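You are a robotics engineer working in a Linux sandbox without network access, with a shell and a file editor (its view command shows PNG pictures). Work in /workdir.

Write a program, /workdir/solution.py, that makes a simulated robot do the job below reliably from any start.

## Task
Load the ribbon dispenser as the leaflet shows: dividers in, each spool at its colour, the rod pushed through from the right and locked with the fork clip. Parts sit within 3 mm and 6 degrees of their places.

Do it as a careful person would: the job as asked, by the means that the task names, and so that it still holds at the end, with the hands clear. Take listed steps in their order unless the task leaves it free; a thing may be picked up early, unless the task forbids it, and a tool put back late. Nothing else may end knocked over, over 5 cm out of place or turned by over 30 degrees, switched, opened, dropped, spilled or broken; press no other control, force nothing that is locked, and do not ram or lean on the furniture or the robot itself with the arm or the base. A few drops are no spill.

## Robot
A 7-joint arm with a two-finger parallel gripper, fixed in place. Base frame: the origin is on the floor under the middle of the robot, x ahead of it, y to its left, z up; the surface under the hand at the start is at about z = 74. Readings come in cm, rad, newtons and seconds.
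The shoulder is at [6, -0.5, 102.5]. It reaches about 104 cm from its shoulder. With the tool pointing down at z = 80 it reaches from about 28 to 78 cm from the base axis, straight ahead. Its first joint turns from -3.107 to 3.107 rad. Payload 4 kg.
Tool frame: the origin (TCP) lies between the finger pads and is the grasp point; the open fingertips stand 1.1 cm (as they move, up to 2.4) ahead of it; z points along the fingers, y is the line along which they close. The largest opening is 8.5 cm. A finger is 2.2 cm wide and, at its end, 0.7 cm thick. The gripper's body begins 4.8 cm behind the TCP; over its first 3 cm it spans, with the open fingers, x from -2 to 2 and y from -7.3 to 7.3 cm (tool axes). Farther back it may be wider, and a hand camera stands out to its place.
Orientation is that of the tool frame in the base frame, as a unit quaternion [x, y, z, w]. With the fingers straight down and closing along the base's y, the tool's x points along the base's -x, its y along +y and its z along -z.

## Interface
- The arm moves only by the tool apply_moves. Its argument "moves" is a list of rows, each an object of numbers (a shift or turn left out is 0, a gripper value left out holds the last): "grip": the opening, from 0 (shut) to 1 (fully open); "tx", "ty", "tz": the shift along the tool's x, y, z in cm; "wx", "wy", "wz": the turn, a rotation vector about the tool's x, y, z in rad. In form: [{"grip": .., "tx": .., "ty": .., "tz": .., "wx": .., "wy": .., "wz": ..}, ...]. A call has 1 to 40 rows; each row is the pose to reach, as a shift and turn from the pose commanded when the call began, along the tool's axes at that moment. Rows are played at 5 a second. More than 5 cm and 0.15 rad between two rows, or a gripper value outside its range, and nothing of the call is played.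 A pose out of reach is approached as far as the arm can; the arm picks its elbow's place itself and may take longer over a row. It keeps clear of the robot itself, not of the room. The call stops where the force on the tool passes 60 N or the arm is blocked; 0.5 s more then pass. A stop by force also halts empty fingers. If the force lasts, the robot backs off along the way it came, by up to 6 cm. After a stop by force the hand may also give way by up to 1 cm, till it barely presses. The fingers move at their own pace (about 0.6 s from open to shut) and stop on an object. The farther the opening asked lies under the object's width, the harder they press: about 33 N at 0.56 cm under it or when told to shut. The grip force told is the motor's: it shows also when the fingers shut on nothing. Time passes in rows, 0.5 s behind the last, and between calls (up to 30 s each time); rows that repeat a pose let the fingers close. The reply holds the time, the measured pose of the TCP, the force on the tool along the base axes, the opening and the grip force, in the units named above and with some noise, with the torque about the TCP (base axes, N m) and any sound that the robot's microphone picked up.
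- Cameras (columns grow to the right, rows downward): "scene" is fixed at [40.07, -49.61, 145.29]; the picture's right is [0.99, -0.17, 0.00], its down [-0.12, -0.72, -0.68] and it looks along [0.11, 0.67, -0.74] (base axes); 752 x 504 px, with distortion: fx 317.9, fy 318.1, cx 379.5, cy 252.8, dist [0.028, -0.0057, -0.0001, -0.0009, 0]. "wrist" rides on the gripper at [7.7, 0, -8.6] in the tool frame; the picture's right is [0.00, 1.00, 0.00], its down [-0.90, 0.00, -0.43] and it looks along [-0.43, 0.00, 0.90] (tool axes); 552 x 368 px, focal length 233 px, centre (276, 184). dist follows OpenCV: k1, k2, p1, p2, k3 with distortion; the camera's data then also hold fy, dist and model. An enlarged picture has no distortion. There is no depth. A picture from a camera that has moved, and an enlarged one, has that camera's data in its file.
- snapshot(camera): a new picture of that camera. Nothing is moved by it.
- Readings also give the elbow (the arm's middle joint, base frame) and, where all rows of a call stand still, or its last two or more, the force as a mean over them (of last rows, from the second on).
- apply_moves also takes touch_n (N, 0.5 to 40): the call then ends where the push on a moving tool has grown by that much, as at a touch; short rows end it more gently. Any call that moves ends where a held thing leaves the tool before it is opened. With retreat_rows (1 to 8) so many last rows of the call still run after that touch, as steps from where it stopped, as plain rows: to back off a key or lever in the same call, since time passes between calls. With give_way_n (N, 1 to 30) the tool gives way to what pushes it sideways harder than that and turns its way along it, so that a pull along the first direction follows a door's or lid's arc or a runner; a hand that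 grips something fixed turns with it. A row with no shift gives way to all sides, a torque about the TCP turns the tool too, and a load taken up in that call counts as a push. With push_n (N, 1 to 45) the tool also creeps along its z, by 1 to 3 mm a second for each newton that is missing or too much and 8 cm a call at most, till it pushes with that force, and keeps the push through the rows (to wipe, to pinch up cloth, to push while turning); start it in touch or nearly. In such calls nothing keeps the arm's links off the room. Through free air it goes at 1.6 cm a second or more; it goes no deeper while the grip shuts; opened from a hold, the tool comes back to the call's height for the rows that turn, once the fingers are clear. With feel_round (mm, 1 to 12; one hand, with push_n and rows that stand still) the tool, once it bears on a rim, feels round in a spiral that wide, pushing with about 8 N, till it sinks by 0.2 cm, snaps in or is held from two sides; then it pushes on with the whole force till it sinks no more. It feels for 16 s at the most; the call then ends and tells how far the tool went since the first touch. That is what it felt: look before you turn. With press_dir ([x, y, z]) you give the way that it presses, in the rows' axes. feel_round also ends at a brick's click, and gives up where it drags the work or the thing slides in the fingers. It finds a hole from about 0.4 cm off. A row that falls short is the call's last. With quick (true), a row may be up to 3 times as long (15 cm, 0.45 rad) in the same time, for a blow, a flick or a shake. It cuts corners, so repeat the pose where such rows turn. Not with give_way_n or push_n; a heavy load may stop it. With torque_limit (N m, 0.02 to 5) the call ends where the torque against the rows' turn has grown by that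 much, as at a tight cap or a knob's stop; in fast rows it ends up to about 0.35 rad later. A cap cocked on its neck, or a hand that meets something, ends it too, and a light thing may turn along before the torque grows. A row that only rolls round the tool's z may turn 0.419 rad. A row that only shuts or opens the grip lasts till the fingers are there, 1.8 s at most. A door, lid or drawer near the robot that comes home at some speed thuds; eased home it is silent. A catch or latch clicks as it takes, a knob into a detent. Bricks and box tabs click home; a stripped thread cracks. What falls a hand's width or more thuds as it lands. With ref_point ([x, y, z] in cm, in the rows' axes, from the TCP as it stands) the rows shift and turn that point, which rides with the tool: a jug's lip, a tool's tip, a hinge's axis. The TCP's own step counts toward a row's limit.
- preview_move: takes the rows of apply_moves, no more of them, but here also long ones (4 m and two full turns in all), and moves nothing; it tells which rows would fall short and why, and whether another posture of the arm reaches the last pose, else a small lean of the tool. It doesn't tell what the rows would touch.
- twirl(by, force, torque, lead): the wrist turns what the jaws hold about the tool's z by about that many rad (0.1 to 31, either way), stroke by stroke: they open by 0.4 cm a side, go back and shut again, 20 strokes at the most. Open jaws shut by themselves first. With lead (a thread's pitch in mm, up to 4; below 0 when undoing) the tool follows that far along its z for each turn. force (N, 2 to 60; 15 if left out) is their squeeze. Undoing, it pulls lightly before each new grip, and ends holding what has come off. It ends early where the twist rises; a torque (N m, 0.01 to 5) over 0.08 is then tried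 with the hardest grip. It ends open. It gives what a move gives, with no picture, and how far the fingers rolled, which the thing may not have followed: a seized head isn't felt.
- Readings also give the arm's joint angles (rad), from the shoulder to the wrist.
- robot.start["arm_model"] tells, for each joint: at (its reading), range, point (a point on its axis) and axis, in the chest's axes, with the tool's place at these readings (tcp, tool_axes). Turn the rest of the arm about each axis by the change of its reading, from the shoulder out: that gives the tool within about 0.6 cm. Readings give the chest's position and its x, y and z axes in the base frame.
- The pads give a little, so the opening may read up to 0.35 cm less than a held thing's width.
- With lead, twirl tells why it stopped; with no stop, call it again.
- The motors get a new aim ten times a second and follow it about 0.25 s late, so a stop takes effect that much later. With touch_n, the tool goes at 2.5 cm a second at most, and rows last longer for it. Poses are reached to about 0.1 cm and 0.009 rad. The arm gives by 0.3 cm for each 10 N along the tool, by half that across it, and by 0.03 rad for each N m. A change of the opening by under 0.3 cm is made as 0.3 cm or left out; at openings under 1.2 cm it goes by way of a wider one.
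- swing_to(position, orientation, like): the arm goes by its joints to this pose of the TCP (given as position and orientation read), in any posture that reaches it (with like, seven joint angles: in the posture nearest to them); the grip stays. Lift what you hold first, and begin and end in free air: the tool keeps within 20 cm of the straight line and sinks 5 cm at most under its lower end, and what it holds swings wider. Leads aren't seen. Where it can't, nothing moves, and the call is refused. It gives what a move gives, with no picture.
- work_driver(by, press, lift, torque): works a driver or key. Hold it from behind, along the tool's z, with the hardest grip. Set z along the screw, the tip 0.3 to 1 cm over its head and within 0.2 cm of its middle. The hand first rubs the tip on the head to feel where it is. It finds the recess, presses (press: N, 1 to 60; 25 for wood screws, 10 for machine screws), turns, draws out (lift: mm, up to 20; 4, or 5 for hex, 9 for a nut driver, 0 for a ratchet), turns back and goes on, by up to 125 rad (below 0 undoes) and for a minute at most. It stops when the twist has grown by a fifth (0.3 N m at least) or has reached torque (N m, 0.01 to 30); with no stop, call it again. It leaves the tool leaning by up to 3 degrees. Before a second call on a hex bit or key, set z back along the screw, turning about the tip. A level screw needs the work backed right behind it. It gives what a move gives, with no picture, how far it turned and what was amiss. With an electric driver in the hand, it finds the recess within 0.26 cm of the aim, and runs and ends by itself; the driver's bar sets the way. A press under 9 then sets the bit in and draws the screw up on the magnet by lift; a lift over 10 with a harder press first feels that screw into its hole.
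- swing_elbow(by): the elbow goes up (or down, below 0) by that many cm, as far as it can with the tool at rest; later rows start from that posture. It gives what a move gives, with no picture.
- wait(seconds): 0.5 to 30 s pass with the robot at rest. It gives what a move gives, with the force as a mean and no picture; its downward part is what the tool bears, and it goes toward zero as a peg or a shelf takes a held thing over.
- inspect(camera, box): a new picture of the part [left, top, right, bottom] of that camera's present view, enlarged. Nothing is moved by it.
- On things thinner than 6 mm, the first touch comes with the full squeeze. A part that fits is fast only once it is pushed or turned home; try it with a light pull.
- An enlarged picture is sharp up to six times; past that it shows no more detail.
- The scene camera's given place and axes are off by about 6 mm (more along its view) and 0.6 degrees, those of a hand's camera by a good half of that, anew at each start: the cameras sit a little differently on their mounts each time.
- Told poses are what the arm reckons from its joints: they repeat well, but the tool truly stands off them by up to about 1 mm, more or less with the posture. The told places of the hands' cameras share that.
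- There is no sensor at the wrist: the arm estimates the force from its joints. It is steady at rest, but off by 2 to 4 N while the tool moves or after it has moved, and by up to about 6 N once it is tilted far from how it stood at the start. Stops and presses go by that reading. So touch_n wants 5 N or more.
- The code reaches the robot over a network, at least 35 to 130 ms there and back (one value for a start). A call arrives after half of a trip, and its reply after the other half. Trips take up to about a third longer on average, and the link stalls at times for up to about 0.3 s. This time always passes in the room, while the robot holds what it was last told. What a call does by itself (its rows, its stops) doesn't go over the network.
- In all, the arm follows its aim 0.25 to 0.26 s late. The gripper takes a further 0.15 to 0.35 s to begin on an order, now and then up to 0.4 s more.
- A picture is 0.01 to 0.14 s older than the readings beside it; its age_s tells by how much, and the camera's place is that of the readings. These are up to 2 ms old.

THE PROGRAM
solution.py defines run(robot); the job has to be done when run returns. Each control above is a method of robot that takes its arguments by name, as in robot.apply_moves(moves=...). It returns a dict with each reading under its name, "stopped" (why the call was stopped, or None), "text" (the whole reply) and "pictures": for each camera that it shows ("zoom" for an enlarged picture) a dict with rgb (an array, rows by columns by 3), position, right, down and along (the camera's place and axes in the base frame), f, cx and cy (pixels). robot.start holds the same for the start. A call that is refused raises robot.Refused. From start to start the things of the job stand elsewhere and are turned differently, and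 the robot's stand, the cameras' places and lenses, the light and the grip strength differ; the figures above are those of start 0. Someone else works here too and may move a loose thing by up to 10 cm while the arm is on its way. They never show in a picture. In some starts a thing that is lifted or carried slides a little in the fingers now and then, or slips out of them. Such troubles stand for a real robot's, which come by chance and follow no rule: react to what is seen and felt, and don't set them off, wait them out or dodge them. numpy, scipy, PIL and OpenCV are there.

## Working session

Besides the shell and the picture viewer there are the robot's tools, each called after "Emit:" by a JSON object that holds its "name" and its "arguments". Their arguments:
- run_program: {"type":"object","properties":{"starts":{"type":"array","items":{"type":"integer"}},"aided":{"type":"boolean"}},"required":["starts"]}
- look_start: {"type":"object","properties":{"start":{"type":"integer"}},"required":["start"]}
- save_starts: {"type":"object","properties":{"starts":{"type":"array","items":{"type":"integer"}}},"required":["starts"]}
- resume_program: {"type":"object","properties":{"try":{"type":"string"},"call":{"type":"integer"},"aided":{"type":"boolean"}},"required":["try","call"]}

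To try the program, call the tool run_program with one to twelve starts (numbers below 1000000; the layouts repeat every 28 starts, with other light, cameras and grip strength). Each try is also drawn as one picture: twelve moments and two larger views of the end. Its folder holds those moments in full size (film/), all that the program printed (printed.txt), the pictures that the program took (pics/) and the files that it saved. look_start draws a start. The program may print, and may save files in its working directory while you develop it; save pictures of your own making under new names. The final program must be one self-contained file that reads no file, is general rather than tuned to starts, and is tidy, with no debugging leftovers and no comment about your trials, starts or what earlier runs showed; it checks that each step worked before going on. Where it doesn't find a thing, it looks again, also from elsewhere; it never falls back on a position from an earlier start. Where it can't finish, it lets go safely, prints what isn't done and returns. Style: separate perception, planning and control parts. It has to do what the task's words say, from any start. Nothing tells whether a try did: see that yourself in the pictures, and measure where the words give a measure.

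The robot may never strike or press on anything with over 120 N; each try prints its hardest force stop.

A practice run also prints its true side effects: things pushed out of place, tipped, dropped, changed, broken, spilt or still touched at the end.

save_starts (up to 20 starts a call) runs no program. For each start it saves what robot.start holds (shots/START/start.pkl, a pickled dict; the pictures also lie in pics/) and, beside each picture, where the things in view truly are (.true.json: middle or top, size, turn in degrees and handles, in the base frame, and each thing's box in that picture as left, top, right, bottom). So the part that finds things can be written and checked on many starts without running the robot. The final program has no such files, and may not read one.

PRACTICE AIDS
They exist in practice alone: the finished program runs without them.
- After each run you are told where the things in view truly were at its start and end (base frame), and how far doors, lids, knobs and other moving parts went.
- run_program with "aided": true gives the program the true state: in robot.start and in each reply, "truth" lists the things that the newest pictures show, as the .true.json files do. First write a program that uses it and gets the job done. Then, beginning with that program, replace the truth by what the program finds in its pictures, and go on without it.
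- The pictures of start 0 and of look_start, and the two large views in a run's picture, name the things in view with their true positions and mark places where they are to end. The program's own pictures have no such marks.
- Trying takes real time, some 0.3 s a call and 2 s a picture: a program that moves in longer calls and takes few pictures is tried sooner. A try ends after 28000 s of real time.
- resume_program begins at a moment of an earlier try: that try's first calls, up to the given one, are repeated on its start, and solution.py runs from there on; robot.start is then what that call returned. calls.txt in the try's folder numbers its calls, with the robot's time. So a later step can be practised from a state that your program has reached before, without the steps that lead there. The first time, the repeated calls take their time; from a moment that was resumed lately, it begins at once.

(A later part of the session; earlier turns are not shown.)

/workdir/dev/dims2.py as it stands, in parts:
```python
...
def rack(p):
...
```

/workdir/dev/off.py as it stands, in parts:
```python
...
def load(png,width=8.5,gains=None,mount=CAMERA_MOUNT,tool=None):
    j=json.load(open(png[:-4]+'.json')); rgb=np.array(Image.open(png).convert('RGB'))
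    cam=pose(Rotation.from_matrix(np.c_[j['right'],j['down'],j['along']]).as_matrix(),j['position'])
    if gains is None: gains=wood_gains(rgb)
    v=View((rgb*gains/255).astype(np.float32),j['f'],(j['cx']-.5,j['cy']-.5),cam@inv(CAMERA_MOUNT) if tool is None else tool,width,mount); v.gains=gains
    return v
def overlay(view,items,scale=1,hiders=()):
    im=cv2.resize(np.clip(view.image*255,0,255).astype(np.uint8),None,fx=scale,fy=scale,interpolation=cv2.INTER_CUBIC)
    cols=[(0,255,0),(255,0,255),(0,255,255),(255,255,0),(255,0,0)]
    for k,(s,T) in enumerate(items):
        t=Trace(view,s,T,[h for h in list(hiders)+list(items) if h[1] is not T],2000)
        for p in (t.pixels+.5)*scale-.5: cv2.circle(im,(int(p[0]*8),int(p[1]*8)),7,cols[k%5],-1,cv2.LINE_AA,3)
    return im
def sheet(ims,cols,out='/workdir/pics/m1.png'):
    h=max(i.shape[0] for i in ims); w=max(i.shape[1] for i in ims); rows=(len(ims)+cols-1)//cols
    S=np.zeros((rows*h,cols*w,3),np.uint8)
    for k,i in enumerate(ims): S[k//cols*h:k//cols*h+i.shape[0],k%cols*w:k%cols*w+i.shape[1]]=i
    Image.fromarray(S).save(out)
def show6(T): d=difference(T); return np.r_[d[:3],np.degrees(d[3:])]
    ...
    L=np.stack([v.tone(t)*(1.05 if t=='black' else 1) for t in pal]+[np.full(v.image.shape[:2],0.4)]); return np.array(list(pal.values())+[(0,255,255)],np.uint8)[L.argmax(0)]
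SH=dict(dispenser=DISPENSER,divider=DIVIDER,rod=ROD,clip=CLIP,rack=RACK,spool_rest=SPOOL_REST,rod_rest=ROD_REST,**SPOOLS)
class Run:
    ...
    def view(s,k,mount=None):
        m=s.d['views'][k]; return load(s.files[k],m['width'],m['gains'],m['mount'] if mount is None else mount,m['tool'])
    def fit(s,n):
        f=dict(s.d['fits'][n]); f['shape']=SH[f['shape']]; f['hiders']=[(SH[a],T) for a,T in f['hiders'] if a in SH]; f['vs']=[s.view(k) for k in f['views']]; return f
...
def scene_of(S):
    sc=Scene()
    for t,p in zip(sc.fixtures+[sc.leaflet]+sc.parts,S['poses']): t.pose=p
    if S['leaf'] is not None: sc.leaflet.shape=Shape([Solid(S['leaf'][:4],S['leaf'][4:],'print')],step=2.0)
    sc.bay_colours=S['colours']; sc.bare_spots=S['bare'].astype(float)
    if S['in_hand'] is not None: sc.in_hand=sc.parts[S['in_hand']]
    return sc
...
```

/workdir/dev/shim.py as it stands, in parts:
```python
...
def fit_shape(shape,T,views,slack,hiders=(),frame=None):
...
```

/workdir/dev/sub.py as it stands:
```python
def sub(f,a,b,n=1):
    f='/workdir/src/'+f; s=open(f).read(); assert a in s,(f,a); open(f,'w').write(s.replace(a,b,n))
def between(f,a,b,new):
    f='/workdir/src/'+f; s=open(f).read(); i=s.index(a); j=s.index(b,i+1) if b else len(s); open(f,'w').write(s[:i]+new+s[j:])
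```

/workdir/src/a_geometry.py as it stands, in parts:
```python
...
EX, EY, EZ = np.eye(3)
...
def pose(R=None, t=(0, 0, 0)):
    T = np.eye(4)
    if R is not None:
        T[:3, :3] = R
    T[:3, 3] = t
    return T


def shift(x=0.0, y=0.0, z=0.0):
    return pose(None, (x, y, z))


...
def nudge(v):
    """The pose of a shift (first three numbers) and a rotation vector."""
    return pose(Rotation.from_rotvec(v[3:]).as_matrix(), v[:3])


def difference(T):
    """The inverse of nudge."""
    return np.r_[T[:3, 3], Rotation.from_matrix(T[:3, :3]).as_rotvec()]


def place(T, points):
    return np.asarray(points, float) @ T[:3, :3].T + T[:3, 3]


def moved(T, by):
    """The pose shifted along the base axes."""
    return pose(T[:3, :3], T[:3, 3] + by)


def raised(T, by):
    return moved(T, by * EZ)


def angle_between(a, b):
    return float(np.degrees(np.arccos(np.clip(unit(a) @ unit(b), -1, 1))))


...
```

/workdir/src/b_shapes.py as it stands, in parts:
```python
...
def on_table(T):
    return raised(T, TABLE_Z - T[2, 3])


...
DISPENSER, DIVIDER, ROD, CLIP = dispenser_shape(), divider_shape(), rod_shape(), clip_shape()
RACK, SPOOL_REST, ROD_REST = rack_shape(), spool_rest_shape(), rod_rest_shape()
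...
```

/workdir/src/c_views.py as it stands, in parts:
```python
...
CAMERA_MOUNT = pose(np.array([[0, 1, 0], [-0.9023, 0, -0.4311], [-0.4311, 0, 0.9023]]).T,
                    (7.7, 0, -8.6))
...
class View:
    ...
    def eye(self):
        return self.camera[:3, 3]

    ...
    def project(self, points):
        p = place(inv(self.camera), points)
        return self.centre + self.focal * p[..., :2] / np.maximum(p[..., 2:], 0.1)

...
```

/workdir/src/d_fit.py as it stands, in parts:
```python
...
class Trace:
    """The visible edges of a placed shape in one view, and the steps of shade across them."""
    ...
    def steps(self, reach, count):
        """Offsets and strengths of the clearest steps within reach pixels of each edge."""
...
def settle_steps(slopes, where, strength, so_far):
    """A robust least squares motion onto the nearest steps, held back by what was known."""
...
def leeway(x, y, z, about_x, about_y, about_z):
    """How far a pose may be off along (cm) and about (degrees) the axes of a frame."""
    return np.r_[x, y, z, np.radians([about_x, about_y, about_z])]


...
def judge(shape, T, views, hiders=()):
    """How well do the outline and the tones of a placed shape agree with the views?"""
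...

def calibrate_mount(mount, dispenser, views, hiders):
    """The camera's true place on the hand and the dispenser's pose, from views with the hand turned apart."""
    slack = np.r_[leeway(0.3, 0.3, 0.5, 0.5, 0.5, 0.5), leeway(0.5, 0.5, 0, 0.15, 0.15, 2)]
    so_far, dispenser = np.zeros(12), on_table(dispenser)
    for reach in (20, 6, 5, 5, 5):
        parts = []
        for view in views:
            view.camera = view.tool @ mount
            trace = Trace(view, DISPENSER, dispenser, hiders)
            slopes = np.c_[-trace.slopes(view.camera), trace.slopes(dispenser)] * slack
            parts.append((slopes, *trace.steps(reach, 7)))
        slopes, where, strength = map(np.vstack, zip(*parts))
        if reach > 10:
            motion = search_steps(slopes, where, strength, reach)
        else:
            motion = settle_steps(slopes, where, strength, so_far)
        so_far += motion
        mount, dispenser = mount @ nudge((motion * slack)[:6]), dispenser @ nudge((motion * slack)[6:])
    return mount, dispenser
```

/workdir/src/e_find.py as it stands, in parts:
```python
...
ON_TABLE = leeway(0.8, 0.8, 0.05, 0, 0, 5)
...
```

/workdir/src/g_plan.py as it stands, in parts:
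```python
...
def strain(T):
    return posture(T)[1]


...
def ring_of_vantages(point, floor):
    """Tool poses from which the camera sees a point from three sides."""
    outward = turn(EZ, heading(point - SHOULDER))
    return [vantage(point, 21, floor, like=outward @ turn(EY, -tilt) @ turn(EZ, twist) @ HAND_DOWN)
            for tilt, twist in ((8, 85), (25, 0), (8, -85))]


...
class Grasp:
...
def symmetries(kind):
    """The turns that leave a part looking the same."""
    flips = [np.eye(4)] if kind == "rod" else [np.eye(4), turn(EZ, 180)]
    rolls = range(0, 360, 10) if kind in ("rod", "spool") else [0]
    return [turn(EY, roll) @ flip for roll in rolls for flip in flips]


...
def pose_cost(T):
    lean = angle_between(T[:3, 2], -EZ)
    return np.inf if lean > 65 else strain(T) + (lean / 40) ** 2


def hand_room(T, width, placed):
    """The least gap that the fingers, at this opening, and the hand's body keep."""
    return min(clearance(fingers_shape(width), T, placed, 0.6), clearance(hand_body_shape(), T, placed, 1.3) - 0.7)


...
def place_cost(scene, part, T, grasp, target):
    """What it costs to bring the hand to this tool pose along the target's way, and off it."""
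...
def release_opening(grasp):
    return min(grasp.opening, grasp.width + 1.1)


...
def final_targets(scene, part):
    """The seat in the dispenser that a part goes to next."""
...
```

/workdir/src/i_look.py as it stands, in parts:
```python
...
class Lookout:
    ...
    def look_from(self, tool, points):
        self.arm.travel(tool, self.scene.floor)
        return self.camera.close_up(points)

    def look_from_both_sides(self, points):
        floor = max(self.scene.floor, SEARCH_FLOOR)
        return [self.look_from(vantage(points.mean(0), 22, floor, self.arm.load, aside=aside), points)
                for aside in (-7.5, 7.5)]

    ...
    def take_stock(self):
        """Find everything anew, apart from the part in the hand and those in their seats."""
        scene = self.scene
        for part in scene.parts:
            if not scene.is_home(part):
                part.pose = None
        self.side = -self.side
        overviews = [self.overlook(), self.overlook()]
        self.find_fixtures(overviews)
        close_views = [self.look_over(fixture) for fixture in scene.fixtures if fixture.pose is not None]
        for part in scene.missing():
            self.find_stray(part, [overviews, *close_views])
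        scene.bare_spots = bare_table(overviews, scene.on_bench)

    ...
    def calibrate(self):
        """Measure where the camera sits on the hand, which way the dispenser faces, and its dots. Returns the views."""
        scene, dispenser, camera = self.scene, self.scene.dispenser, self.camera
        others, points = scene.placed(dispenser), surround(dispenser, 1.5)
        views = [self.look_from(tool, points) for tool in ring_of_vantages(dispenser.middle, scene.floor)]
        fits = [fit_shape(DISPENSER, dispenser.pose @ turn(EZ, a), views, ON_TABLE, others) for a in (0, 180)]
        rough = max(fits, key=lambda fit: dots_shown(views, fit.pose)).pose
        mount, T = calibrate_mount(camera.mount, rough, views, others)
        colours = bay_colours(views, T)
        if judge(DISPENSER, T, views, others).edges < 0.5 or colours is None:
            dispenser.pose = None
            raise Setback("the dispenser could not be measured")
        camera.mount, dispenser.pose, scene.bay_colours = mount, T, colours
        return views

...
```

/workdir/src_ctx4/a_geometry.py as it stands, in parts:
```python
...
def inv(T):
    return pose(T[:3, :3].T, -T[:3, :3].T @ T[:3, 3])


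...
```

View /workdir/pics/m1.png

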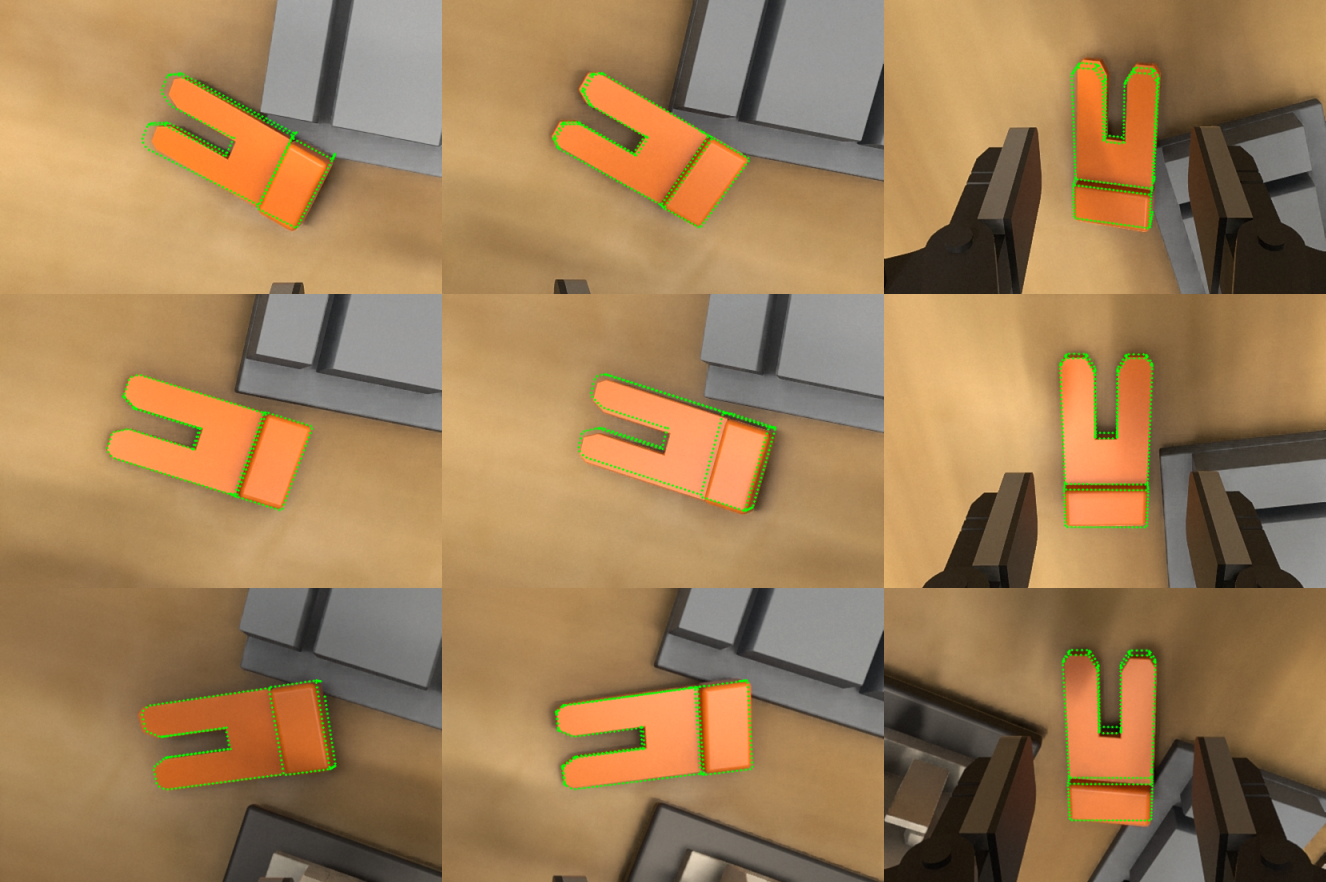

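```bash
cd /workdir && cat > /tmp/a.py <<'E'
exec(open('/workdir/dev/off.py').read())
R=Run('023_start33')
print('mount',show6(inv(CAMERA_MOUNT)@R.d['views'][107]['mount']))
for n in (194,268,341,394,432):
    f=R.fit(n); rack=[T for s,T in f['hiders'] if s is RACK][0]
    T0=f['pose']
    for k,v in zip(f['views'],f['vs']):
        j=json.load(open(R.files[k][:-4]+'.json'))
        c=fit_shape(CLIP,T0,[v],leeway(0.6,0.6,0,0,0,3),[],shift(*place(T0,CLIP.middle)))
        r=fit_shape(RACK,rack,[v],leeway(0.6,0.6,0,0,0,0),[(CLIP,T0)],shift(*rack[:3,3]))
        print(n,k,'eye',v.eye,'tilt %.0f'%angle_between(v.tool[:3,2],-EZ),'age',j.get('age_s'),'clip d',(c.pose-T0)[:2,3],'e%.2f'%c.edges,'rack d',(r.pose-rack)[:2,3],'e%.2f'%r.edges)
f=R.fit(268)
ims=[]
for v in f['vs']:
    c=v.project(place(f['pose'],CLIP.middle)).astype(int); a=overlay(v,[(CLIP,f['pose'])],2); b=overlay(v,[],2)
    ims+=[im[2*c[1]-170:2*c[1]+170,2*c[0]-250:2*c[0]+250] for im in (a,b)]
sheet(ims,2)
E
python3 /tmp/a.py
```

```text
mount [-0.03  0.12 -0.48 -0.58  0.18 -0.31]
194 88 eye [69.9   8.94 95.79] tilt 18 age 0.022 clip d [-0.17 -0.04] e0.45 rack d [0.01 0.01] e0.79
194 89 eye [67.47 19.78 95.88] tilt 18 age 0.022 clip d [0.   0.01] e0.74 rack d [0.14 0.11] e0.62
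268 107 eye [66.1  18.56 96.1 ] tilt 18 age 0.024 clip d [0.01 0.01] e0.81 rack d [0.16 0.13] e0.80
268 108 eye [68.6   7.97 96.06] tilt 18 age 0.017 clip d [-0.18  0.  ] e0.67 rack d [-0.03  0.08] e0.62
341 126 eye [69.79  9.01 96.  ] tilt 18 age 0.034 clip d [-0.14 -0.18] e0.57 rack d [-0.04  0.14] e0.45
341 127 eye [67.33 19.72 96.01] tilt 18 age 0.038 clip d [ 0. -0.] e0.80 rack d [0.11 0.18] e0.74
394 143 eye [69.23 18.78 96.08] tilt 18 age 0.018 clip d [ 0.01 -0.  ] e0.77 rack d [0.18 0.16] e0.73
394 144 eye [71.65  8.08 96.14] tilt 18 age 0.045 clip d [-0.1  -0.21] e0.54 rack d [0.06 0.04] e0.76
432 158 eye [71.43  9.1  96.06] tilt 18 age 0.02 clip d [-0.14  0.01] e0.59 rack d [0.02 0.09] e0.45
432 159 eye [69.05 19.85 96.1 ] tilt 18 age 0.013 clip d [0.01 0.  ] e0.74 rack d [0.18 0.08] e0.73
```

View /workdir/pics/m1.png

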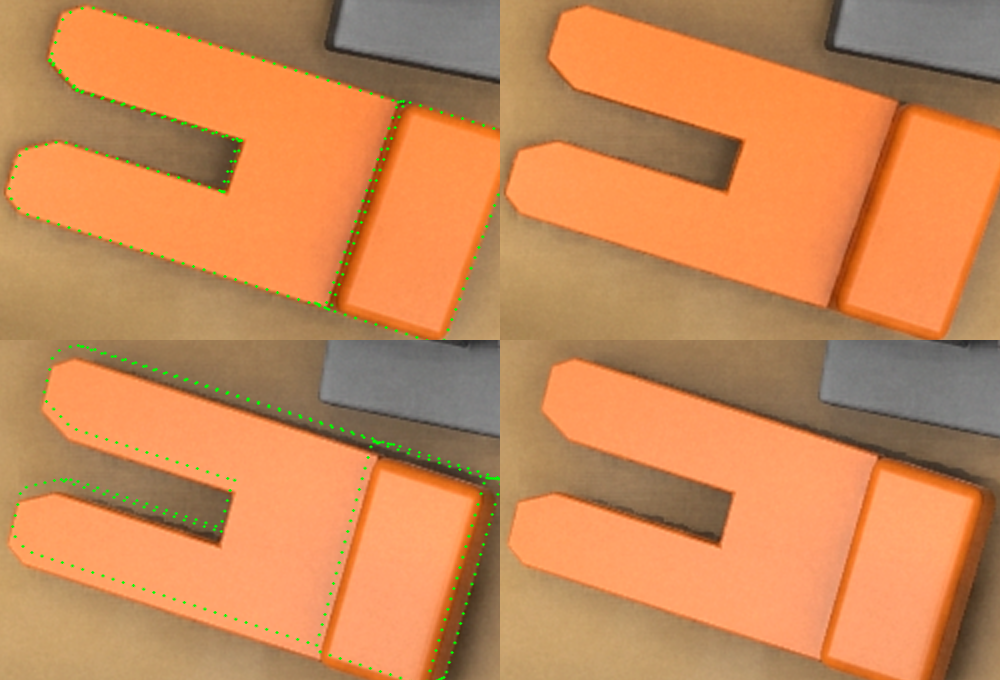

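```bash
cd /workdir && cat > dev/tcal.py <<'E'
exec(open('/workdir/dev/off.py').read())
def orth(T): return pose(Rotation.from_matrix(T[:3,:3]).as_matrix(),T[:3,3])
def report(R,mount,tag):
    out=[]
    for n,f in enumerate(R.d['fits']):
        if f['who']=='measure' and len(f['views'])==2 and f['shape'] in('clip','red','blue','rod'):
            g=R.fit(n); vs=[R.view(k,mount) for k in f['views']]
            r=fit_shape(g['shape'],orth(g['pose']),vs,g['slack']*0.6,[(s,orth(T)) for s,T in g['hiders']])
            out.append('%s z%.2f e%.2f'%(f['shape'],place(r.pose,g['shape'].middle)[2],r.edges))
            if f['shape']=='clip': break
    print('  ',tag,show6(inv(CAMERA_MOUNT)@mount),' '.join(out))
for name in sys.argv[1:]:
    R=Run(name); print(name)
    lo=[n for n,f in enumerate(R.d['fits']) if f['who']=='look_over' and f['shape']=='dispenser'][0]; g=R.fit(lo)
    report(R,R.d['views'][10]['mount'],'old')
    vs=[R.view(k) for k in [2,3,4]+g['views']]
    T=R.d['states'][0]['poses'][0]
    m,D=calibrate_mount(CAMERA_MOUNT,orth(T),vs,[(s,orth(U)) for s,U in g['hiders']]); report(R,m,'new')
    print('   disp',show6(inv(T)@D),[round(judge(DISPENSER,D,[v],[]).edges,2) for v in vs])
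E
(python3 dev/tcal.py 023_start33 023_start37 023_start32 > /tmp/o1 2>&1 & python3 dev/tcal.py 023_start55 023_start50 023_start51 > /tmp/o2 2>&1; wait); cat /tmp/o1 /tmp/o2
```

```text
023_start33
   old [-0.03  0.12 -0.48 -0.58  0.18 -0.31] red z77.03 e0.61 blue z77.08 e0.63 rod z76.34 e0.74 rod z77.87 e0.57 clip z74.80 e0.53
   new [ 0.05  0.11 -0.48 -0.62 -0.17  0.61] red z76.98 e0.82 blue z77.10 e0.80 rod z76.49 e0.77 rod z77.87 e0.63 clip z74.57 e0.71
   disp [-0.    0.02  0.    0.11 -0.02 -0.97] [0.8, 0.83, 0.79, 0.84, 0.83]
023_start37
   old [-0.04 -0.09  0.02 -0.17 -0.2  -0.02] red z77.03 e0.78 blue z77.08 e0.75 rod z76.44 e0.61 rod z77.99 e0.64 clip z74.36 e0.74
   new [-0.07 -0.06  0.   -0.09 -0.09 -0.09] red z77.06 e0.78 blue z77.10 e0.75 rod z76.46 e0.62 rod z77.99 e0.65 clip z74.39 e0.73
   disp [-0.   -0.    0.   -0.01  0.03  0.08] [0.77, 0.79, 0.73, 0.81, 0.71]
023_start32
   old [ 0.34  0.01 -0.31 -0.26  0.02  0.14] red z77.02 e0.75 blue z77.08 e0.74 rod z76.42 e0.61 rod z78.05 e0.62 clip z74.40 e0.63
   new [ 0.29  0.1  -0.3  -0.02  0.15 -0.01] red z77.03 e0.76 blue z77.08 e0.76 rod z76.41 e0.60 rod z78.05 e0.62 clip z74.38 e0.65
   disp [-0.   -0.    0.   -0.03  0.02  0.19] [0.76, 0.77, 0.74, 0.82, 0.78]
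023_start55
   old [ 0.32  0.18 -0.08 -0.21 -0.05 -0.22] red z77.04 e0.77 blue z77.09 e0.74 rod z76.46 e0.70 rod z78.03 e0.65 clip z74.47 e0.63
   new [ 0.38  0.22 -0.09 -0.1  -0.22 -0.2 ] red z77.05 e0.78 blue z77.11 e0.75 rod z76.48 e0.70 rod z78.02 e0.66 clip z74.49 e0.64
   disp [-0.    0.01 -0.    0.09  0.04 -0.02] [0.76, 0.82, 0.82, 0.85, 0.83]
023_start50
   old [ 0.45 -0.08  0.09 -0.18  0.02 -0.25] red z77.01 e0.82 blue z77.06 e0.74 rod z76.41 e0.80 rod z74.83 e0.53 rod z77.98 e0.75 clip z74.36 e0.60
   new [ 0.42 -0.05  0.09 -0.09  0.08 -0.01] red z77.03 e0.81 blue z77.10 e0.80 rod z76.44 e0.80 rod z74.85 e0.56 rod z77.99 e0.75 clip z74.40 e0.61
   disp [-0.    0.    0.   -0.01  0.01 -0.21] [0.79, 0.83, 0.79, 0.86, 0.82]
023_start51
   old [-0.01  0.01  0.33  0.01  0.26 -0.06] red z76.97 e0.83 blue z76.96 e0.79 rod z76.41 e0.70 rod z77.97 e0.67 clip z74.31 e0.72
   new [ 0.07  0.02  0.32  0.03  0.05 -0.05] red z77.00 e0.83 blue z76.98 e0.80 rod z76.42 e0.70 rod z77.96 e0.65 clip z74.33 e0.72
   disp [-0.   -0.    0.    0.07  0.05 -0.07] [0.79, 0.81, 0.85, 0.84, 0.82]
```

```bash
cd /workdir && python3 - <<'E'
exec(open('dev/sub.py').read())
sub('i_look.py','''        views = [self.look_from(tool, points) for tool in ring_of_vantages(dispenser.middle, scene.floor)]
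''','''        views = [self.look_from(tool, points) for tool in ring_of_vantages(dispenser.middle, scene.floor)]
        views += self.look_from_both_sides(points)
''')
E
cat > dev/tcal2.py <<'E'
exec(open('/workdir/dev/off.py').read())
def orth(T): return pose(Rotation.from_matrix(T[:3,:3]).as_matrix(),T[:3,3])
rng=np.random.default_rng(0)
for name in sys.argv[1:]:
    R=Run(name)
    lo=[n for n,f in enumerate(R.d['fits']) if f['who']=='look_over' and f['shape']=='dispenser'][0]; g=R.fit(lo); H=[(s,orth(U)) for s,U in g['hiders']]
    vs=[R.view(k) for k in [2,3,4]+g['views']]; T=orth(R.d['states'][0]['poses'][0])
    m,D=calibrate_mount(CAMERA_MOUNT,T,vs,H); out=[]; t=time.time()
    for k in range(12):
        e=rng.normal(size=6)*leeway(.4,.4,.45,.45,.45,.45); m0=m@nudge(e)
        for v in vs: v.camera=v.tool@m0
        rough=fit_shape(DISPENSER,moved(D,np.r_[rng.normal(size=2)*0.4,0]),vs,ON_TABLE,H).pose
        m1,D1=calibrate_mount(m0,rough,vs,H); d=show6(inv(m)@m1)
        out.append('%.1f:%s'%(np.linalg.norm(e[:3]),'ok' if np.abs(d[:3]).max()<0.1 and np.abs(d[3:]).max()<0.25 else 'BAD(%.2f,%.1f,e%.2f)'%(np.abs(d[:3]).max(),np.abs(d[3:]).max(),judge(DISPENSER,D1,vs,H).edges)))
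    print(name,' '.join(out),'%.1fs'%((time.time()-t)/12))
E
(python3 dev/tcal2.py 023_start33 023_start37 > /tmp/o1 2>&1 & python3 dev/tcal2.py 023_start55 023_start50 > /tmp/o2 2>&1; wait); cat /tmp/o1 /tmp/o2
```

```text
023_start33 0.3:ok 0.6:BAD(0.26,0.2,e0.67) 0.3:ok 0.5:ok 0.2:ok 1.0:ok 0.9:BAD(0.92,0.2,e0.64) 0.6:ok 0.7:ok 0.9:ok 0.3:ok 0.8:BAD(0.48,0.2,e0.68) 1.4s
023_start37 0.7:ok 0.7:BAD(0.54,0.1,e0.60) 0.3:ok 0.5:BAD(0.51,0.1,e0.60) 0.7:BAD(0.36,0.1,e0.59) 1.3:ok 0.9:ok 0.4:ok 0.3:BAD(0.24,0.1,e0.60) 0.9:BAD(0.51,0.1,e0.60) 1.1:BAD(0.55,0.5,e0.37) 0.3:ok 1.4s
023_start55 0.3:ok 0.6:BAD(0.51,0.1,e0.65) 0.3:ok 0.5:ok 0.2:ok 1.0:BAD(0.24,0.1,e0.65) 0.9:BAD(0.49,0.1,e0.66) 0.6:ok 0.7:ok 0.9:ok 0.3:ok 0.8:BAD(0.45,0.1,e0.65) 1.5s
023_start50 0.7:ok 0.7:BAD(0.59,0.2,e0.56) 0.3:ok 0.5:BAD(0.27,0.1,e0.64) 0.7:ok 1.3:BAD(0.26,0.1,e0.65) 0.9:ok 0.4:ok 0.3:ok 0.9:BAD(0.84,0.0,e0.64) 1.1:BAD(0.48,0.1,e0.66) 0.3:ok 1.4s
```

```bash
cd /workdir && python3 - <<'E'
exec(open('dev/sub.py').read())
between('d_fit.py','def calibrate_mount(',None,'''def calibrate_mount(mount, dispenser, views, hiders):
    """The camera's true place on the hand and the dispenser's pose, from views with the hand turned apart."""
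    slack = np.r_[leeway(0.4, 0.4, 0.5, 0.5, 0.5, 0.5), leeway(0.5, 0.5, 0, 0.15, 0.15, 2)]
    so_far, dispenser = np.zeros(12), on_table(dispenser)
    apparent = [fit_shape(DISPENSER, dispenser, [view], leeway(1.2, 1.2, 1.2, 0.7, 0.7, 2), hiders) for view in views]
    for reach in (None, 8, 5, 5, 5):
        traces = [Trace(view, DISPENSER, dispenser, hiders) for view in views]
        slopes = np.vstack([np.c_[-t.slopes(t.view.camera), t.slopes(dispenser)] for t in traces]) * slack
        if reach is None:
            offsets = [t.slopes(dispenser) @ difference(inv(dispenser) @ fit.pose) for t, fit in zip(traces, apparent)]
            weighted = slopes.T * np.repeat([fit.edges ** 8 for fit in apparent], [len(t) for t in traces])
            motion = np.linalg.solve(weighted @ slopes + np.eye(12), weighted @ np.concatenate(offsets))
        else:
            motion = settle_steps(slopes, *map(np.vstack, zip(*(t.steps(reach, 7) for t in traces))), so_far)
        so_far += motion
        mount, dispenser = mount @ nudge((motion * slack)[:6]), dispenser @ nudge((motion * slack)[6:])
        for view in views:
            view.camera = view.tool @ mount
    return mount, dispenser
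''')
E
sed -i 's/    m,D=calibrate_mount(CAMERA_MOUNT,T,vs,H); out=\[\]/    [setattr(v,"camera",v.tool@CAMERA_MOUNT) for v in vs]; m,D=calibrate_mount(CAMERA_MOUNT,T,vs,H); out=[str(show6(inv(CAMERA_MOUNT)@m)),"e%.2f"%judge(DISPENSER,D,vs,H).edges]/' dev/tcal2.py
(python3 dev/tcal2.py 023_start33 023_start37 023_start32 > /tmp/o1 2>&1 & python3 dev/tcal2.py 023_start55 023_start50 023_start51 > /tmp/o2 2>&1; wait); cat /tmp/o1 /tmp/o2
```

```text
023_start33 [ 0.05  0.11 -0.48 -0.62 -0.17  0.61] e0.82 0.3:ok 0.6:ok 0.3:ok 0.5:ok 0.2:ok 1.0:ok 0.9:BAD(0.42,0.2,e0.66) 0.6:ok 0.7:ok 0.9:ok 0.3:ok 0.8:ok 1.8s
023_start37 [-0.07 -0.06  0.   -0.09 -0.09 -0.09] e0.76 0.7:ok 0.7:ok 0.3:ok 0.5:ok 0.7:ok 1.3:ok 0.9:ok 0.4:ok 0.3:ok 0.9:ok 1.1:ok 0.3:ok 1.6s
023_start32 [ 0.3   0.1  -0.3  -0.02  0.14 -0.01] e0.78 0.5:ok 0.8:ok 0.6:ok 0.5:ok 0.7:ok 1.0:ok 0.7:BAD(1.01,1.4,e0.31) 0.5:ok 0.5:ok 0.4:ok 0.8:ok 0.3:ok 1.9s
023_start55 [ 0.38  0.22 -0.09 -0.08 -0.22 -0.2 ] e0.81 0.3:ok 0.6:ok 0.3:ok 0.5:ok 0.2:ok 1.0:ok 0.9:ok 0.6:ok 0.7:ok 0.9:ok 0.3:ok 0.8:ok 1.8s
023_start50 [ 0.42 -0.05  0.09 -0.1   0.07 -0.01] e0.82 0.7:ok 0.7:ok 0.3:ok 0.5:ok 0.7:ok 1.3:ok 0.9:ok 0.4:ok 0.3:ok 0.9:ok 1.1:ok 0.3:ok 1.6s
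023_start51 [ 0.07  0.02  0.32  0.03  0.05 -0.05] e0.82 0.5:ok 0.8:ok 0.6:ok 0.5:ok 0.7:ok 1.0:ok 0.7:ok 0.5:ok 0.5:ok 0.4:ok 0.8:ok 0.3:ok 1.9s
```

```bash
cd /workdir && python3 - <<'E'
exec(open('dev/sub.py').read())
sub('i_look.py','''        mount, T = calibrate_mount(camera.mount, rough, views, others)
''','''        mount, T = calibrate_mount(*calibrate_mount(camera.mount, rough, views, others), views, others)
''')
E
sed -n '/^pick @275/,/^pick @311/p' runs/021_start55/log.txt | grep -v "measure clip" | cut -c1-130; cat > /tmp/a.py <<'E'
exec(open('/workdir/dev/off.py').read())
R=Run('021_start55')
for S in R.d['states']:
    if S['tag']=='put' and S['call']>275:
        sc=scene_of(S); g=Grasp(**S['grasp']); part=sc.clip; t=final_targets(sc,part)[0]
        for turned in symmetries('clip'):
            T=t.pose@turned@g.tool
            if T[2,2]<-0.4 and pose_cost(T)<np.inf:
                rooms={th.name:round(hand_room(T,release_opening(g),[(th.shape,th.pose)]),2) for th in sc.fixtures+sc.parts if th.pose is not None}
                print(S['call'],'lean %.0f'%angle_between(T[:3,2],-EZ),'tool z.y %.2f'%(T[:3,2]@t.pose[:3,1]),'pc %.2f'%pose_cost(T),'place',place_cost(sc,part,T,g,t),{k:v for k,v in rooms.items() if v<0.3},'strain up',strain(raised(T,6)),strain(raised(T,11.3)))
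            else: print(S['call'],'no: lean %.0f'%angle_between(T[:3,2],-EZ),strain(T))
E
python3 /tmp/a.py
```

```text
pick @275 t422 clip
   plan w2.9 o4.4 c0.5 tool [54.10 -13.43 76.6 lean 41 final True cpu 0.1
   fit#191 measure_held clip [92] d [-0.14 -0.02 0.16 | -0.3 1.8 0.6] e0.67 t0.99 s1.00
put @286 t436 clip
   glide @289 touch off [ 0.02 -0.07  0.58] F [1.6, -0.2, -0.8] 
let_go @289 t445 lean 39 left [0.08 -0.20 -0.07 | 0.5 -0.6 0.1]
pick @293 t450 clip
   plan w2.9 o4.4 c0.5 tool [54.09 -13.64 76.6 lean 41 final True cpu 0.1
   fit#201 measure_held clip [97] d [-0.16 -0.02 0.10 | 0.6 1.1 -0.6] e0.65 t1.00 s1.00
put @304 t464 clip
   glide @307 touch off [ 0.17 -0.06  0.59] F [1.5, -0.2, -1.7] 
let_go @307 t472 lean 41 left [0.04 -0.14 -0.25 | 1.5 -0.6 0.0]
pick @311 t477 clip
286 no: lean 47 inf
286 lean 47 tool z.y 0.73 pc 1.36 place inf {'dispenser': 0.12, 'red spool': 0.28, 'pink spool': -0.39} strain up 0.0 0.0
304 no: lean 46 inf
304 lean 46 tool z.y 0.72 pc 1.33 place inf {'dispenser': 0.2, 'red spool': 0.22, 'pink spool': -0.34} strain up 0.0 0.0
322 no: lean 46 inf
322 lean 46 tool z.y 0.72 pc 1.31 place inf {'dispenser': 0.19, 'red spool': 0.21, 'pink spool': -0.34} strain up 0.0 0.0
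340 no: lean 46 inf
340 lean 46 tool z.y 0.72 pc 1.31 place inf {'dispenser': 0.24, 'red spool': 0.2, 'pink spool': -0.32} strain up 0.0 0.0
358 lean 36 tool z.y -0.58 pc 1.07 place 0.488950974039459 {} strain up 0.5377517209336724 1.1478078899673703
358 lean 36 tool z.y 0.58 pc 0.80 place 0.9977946147743924 {} strain up 0.0 0.0
```

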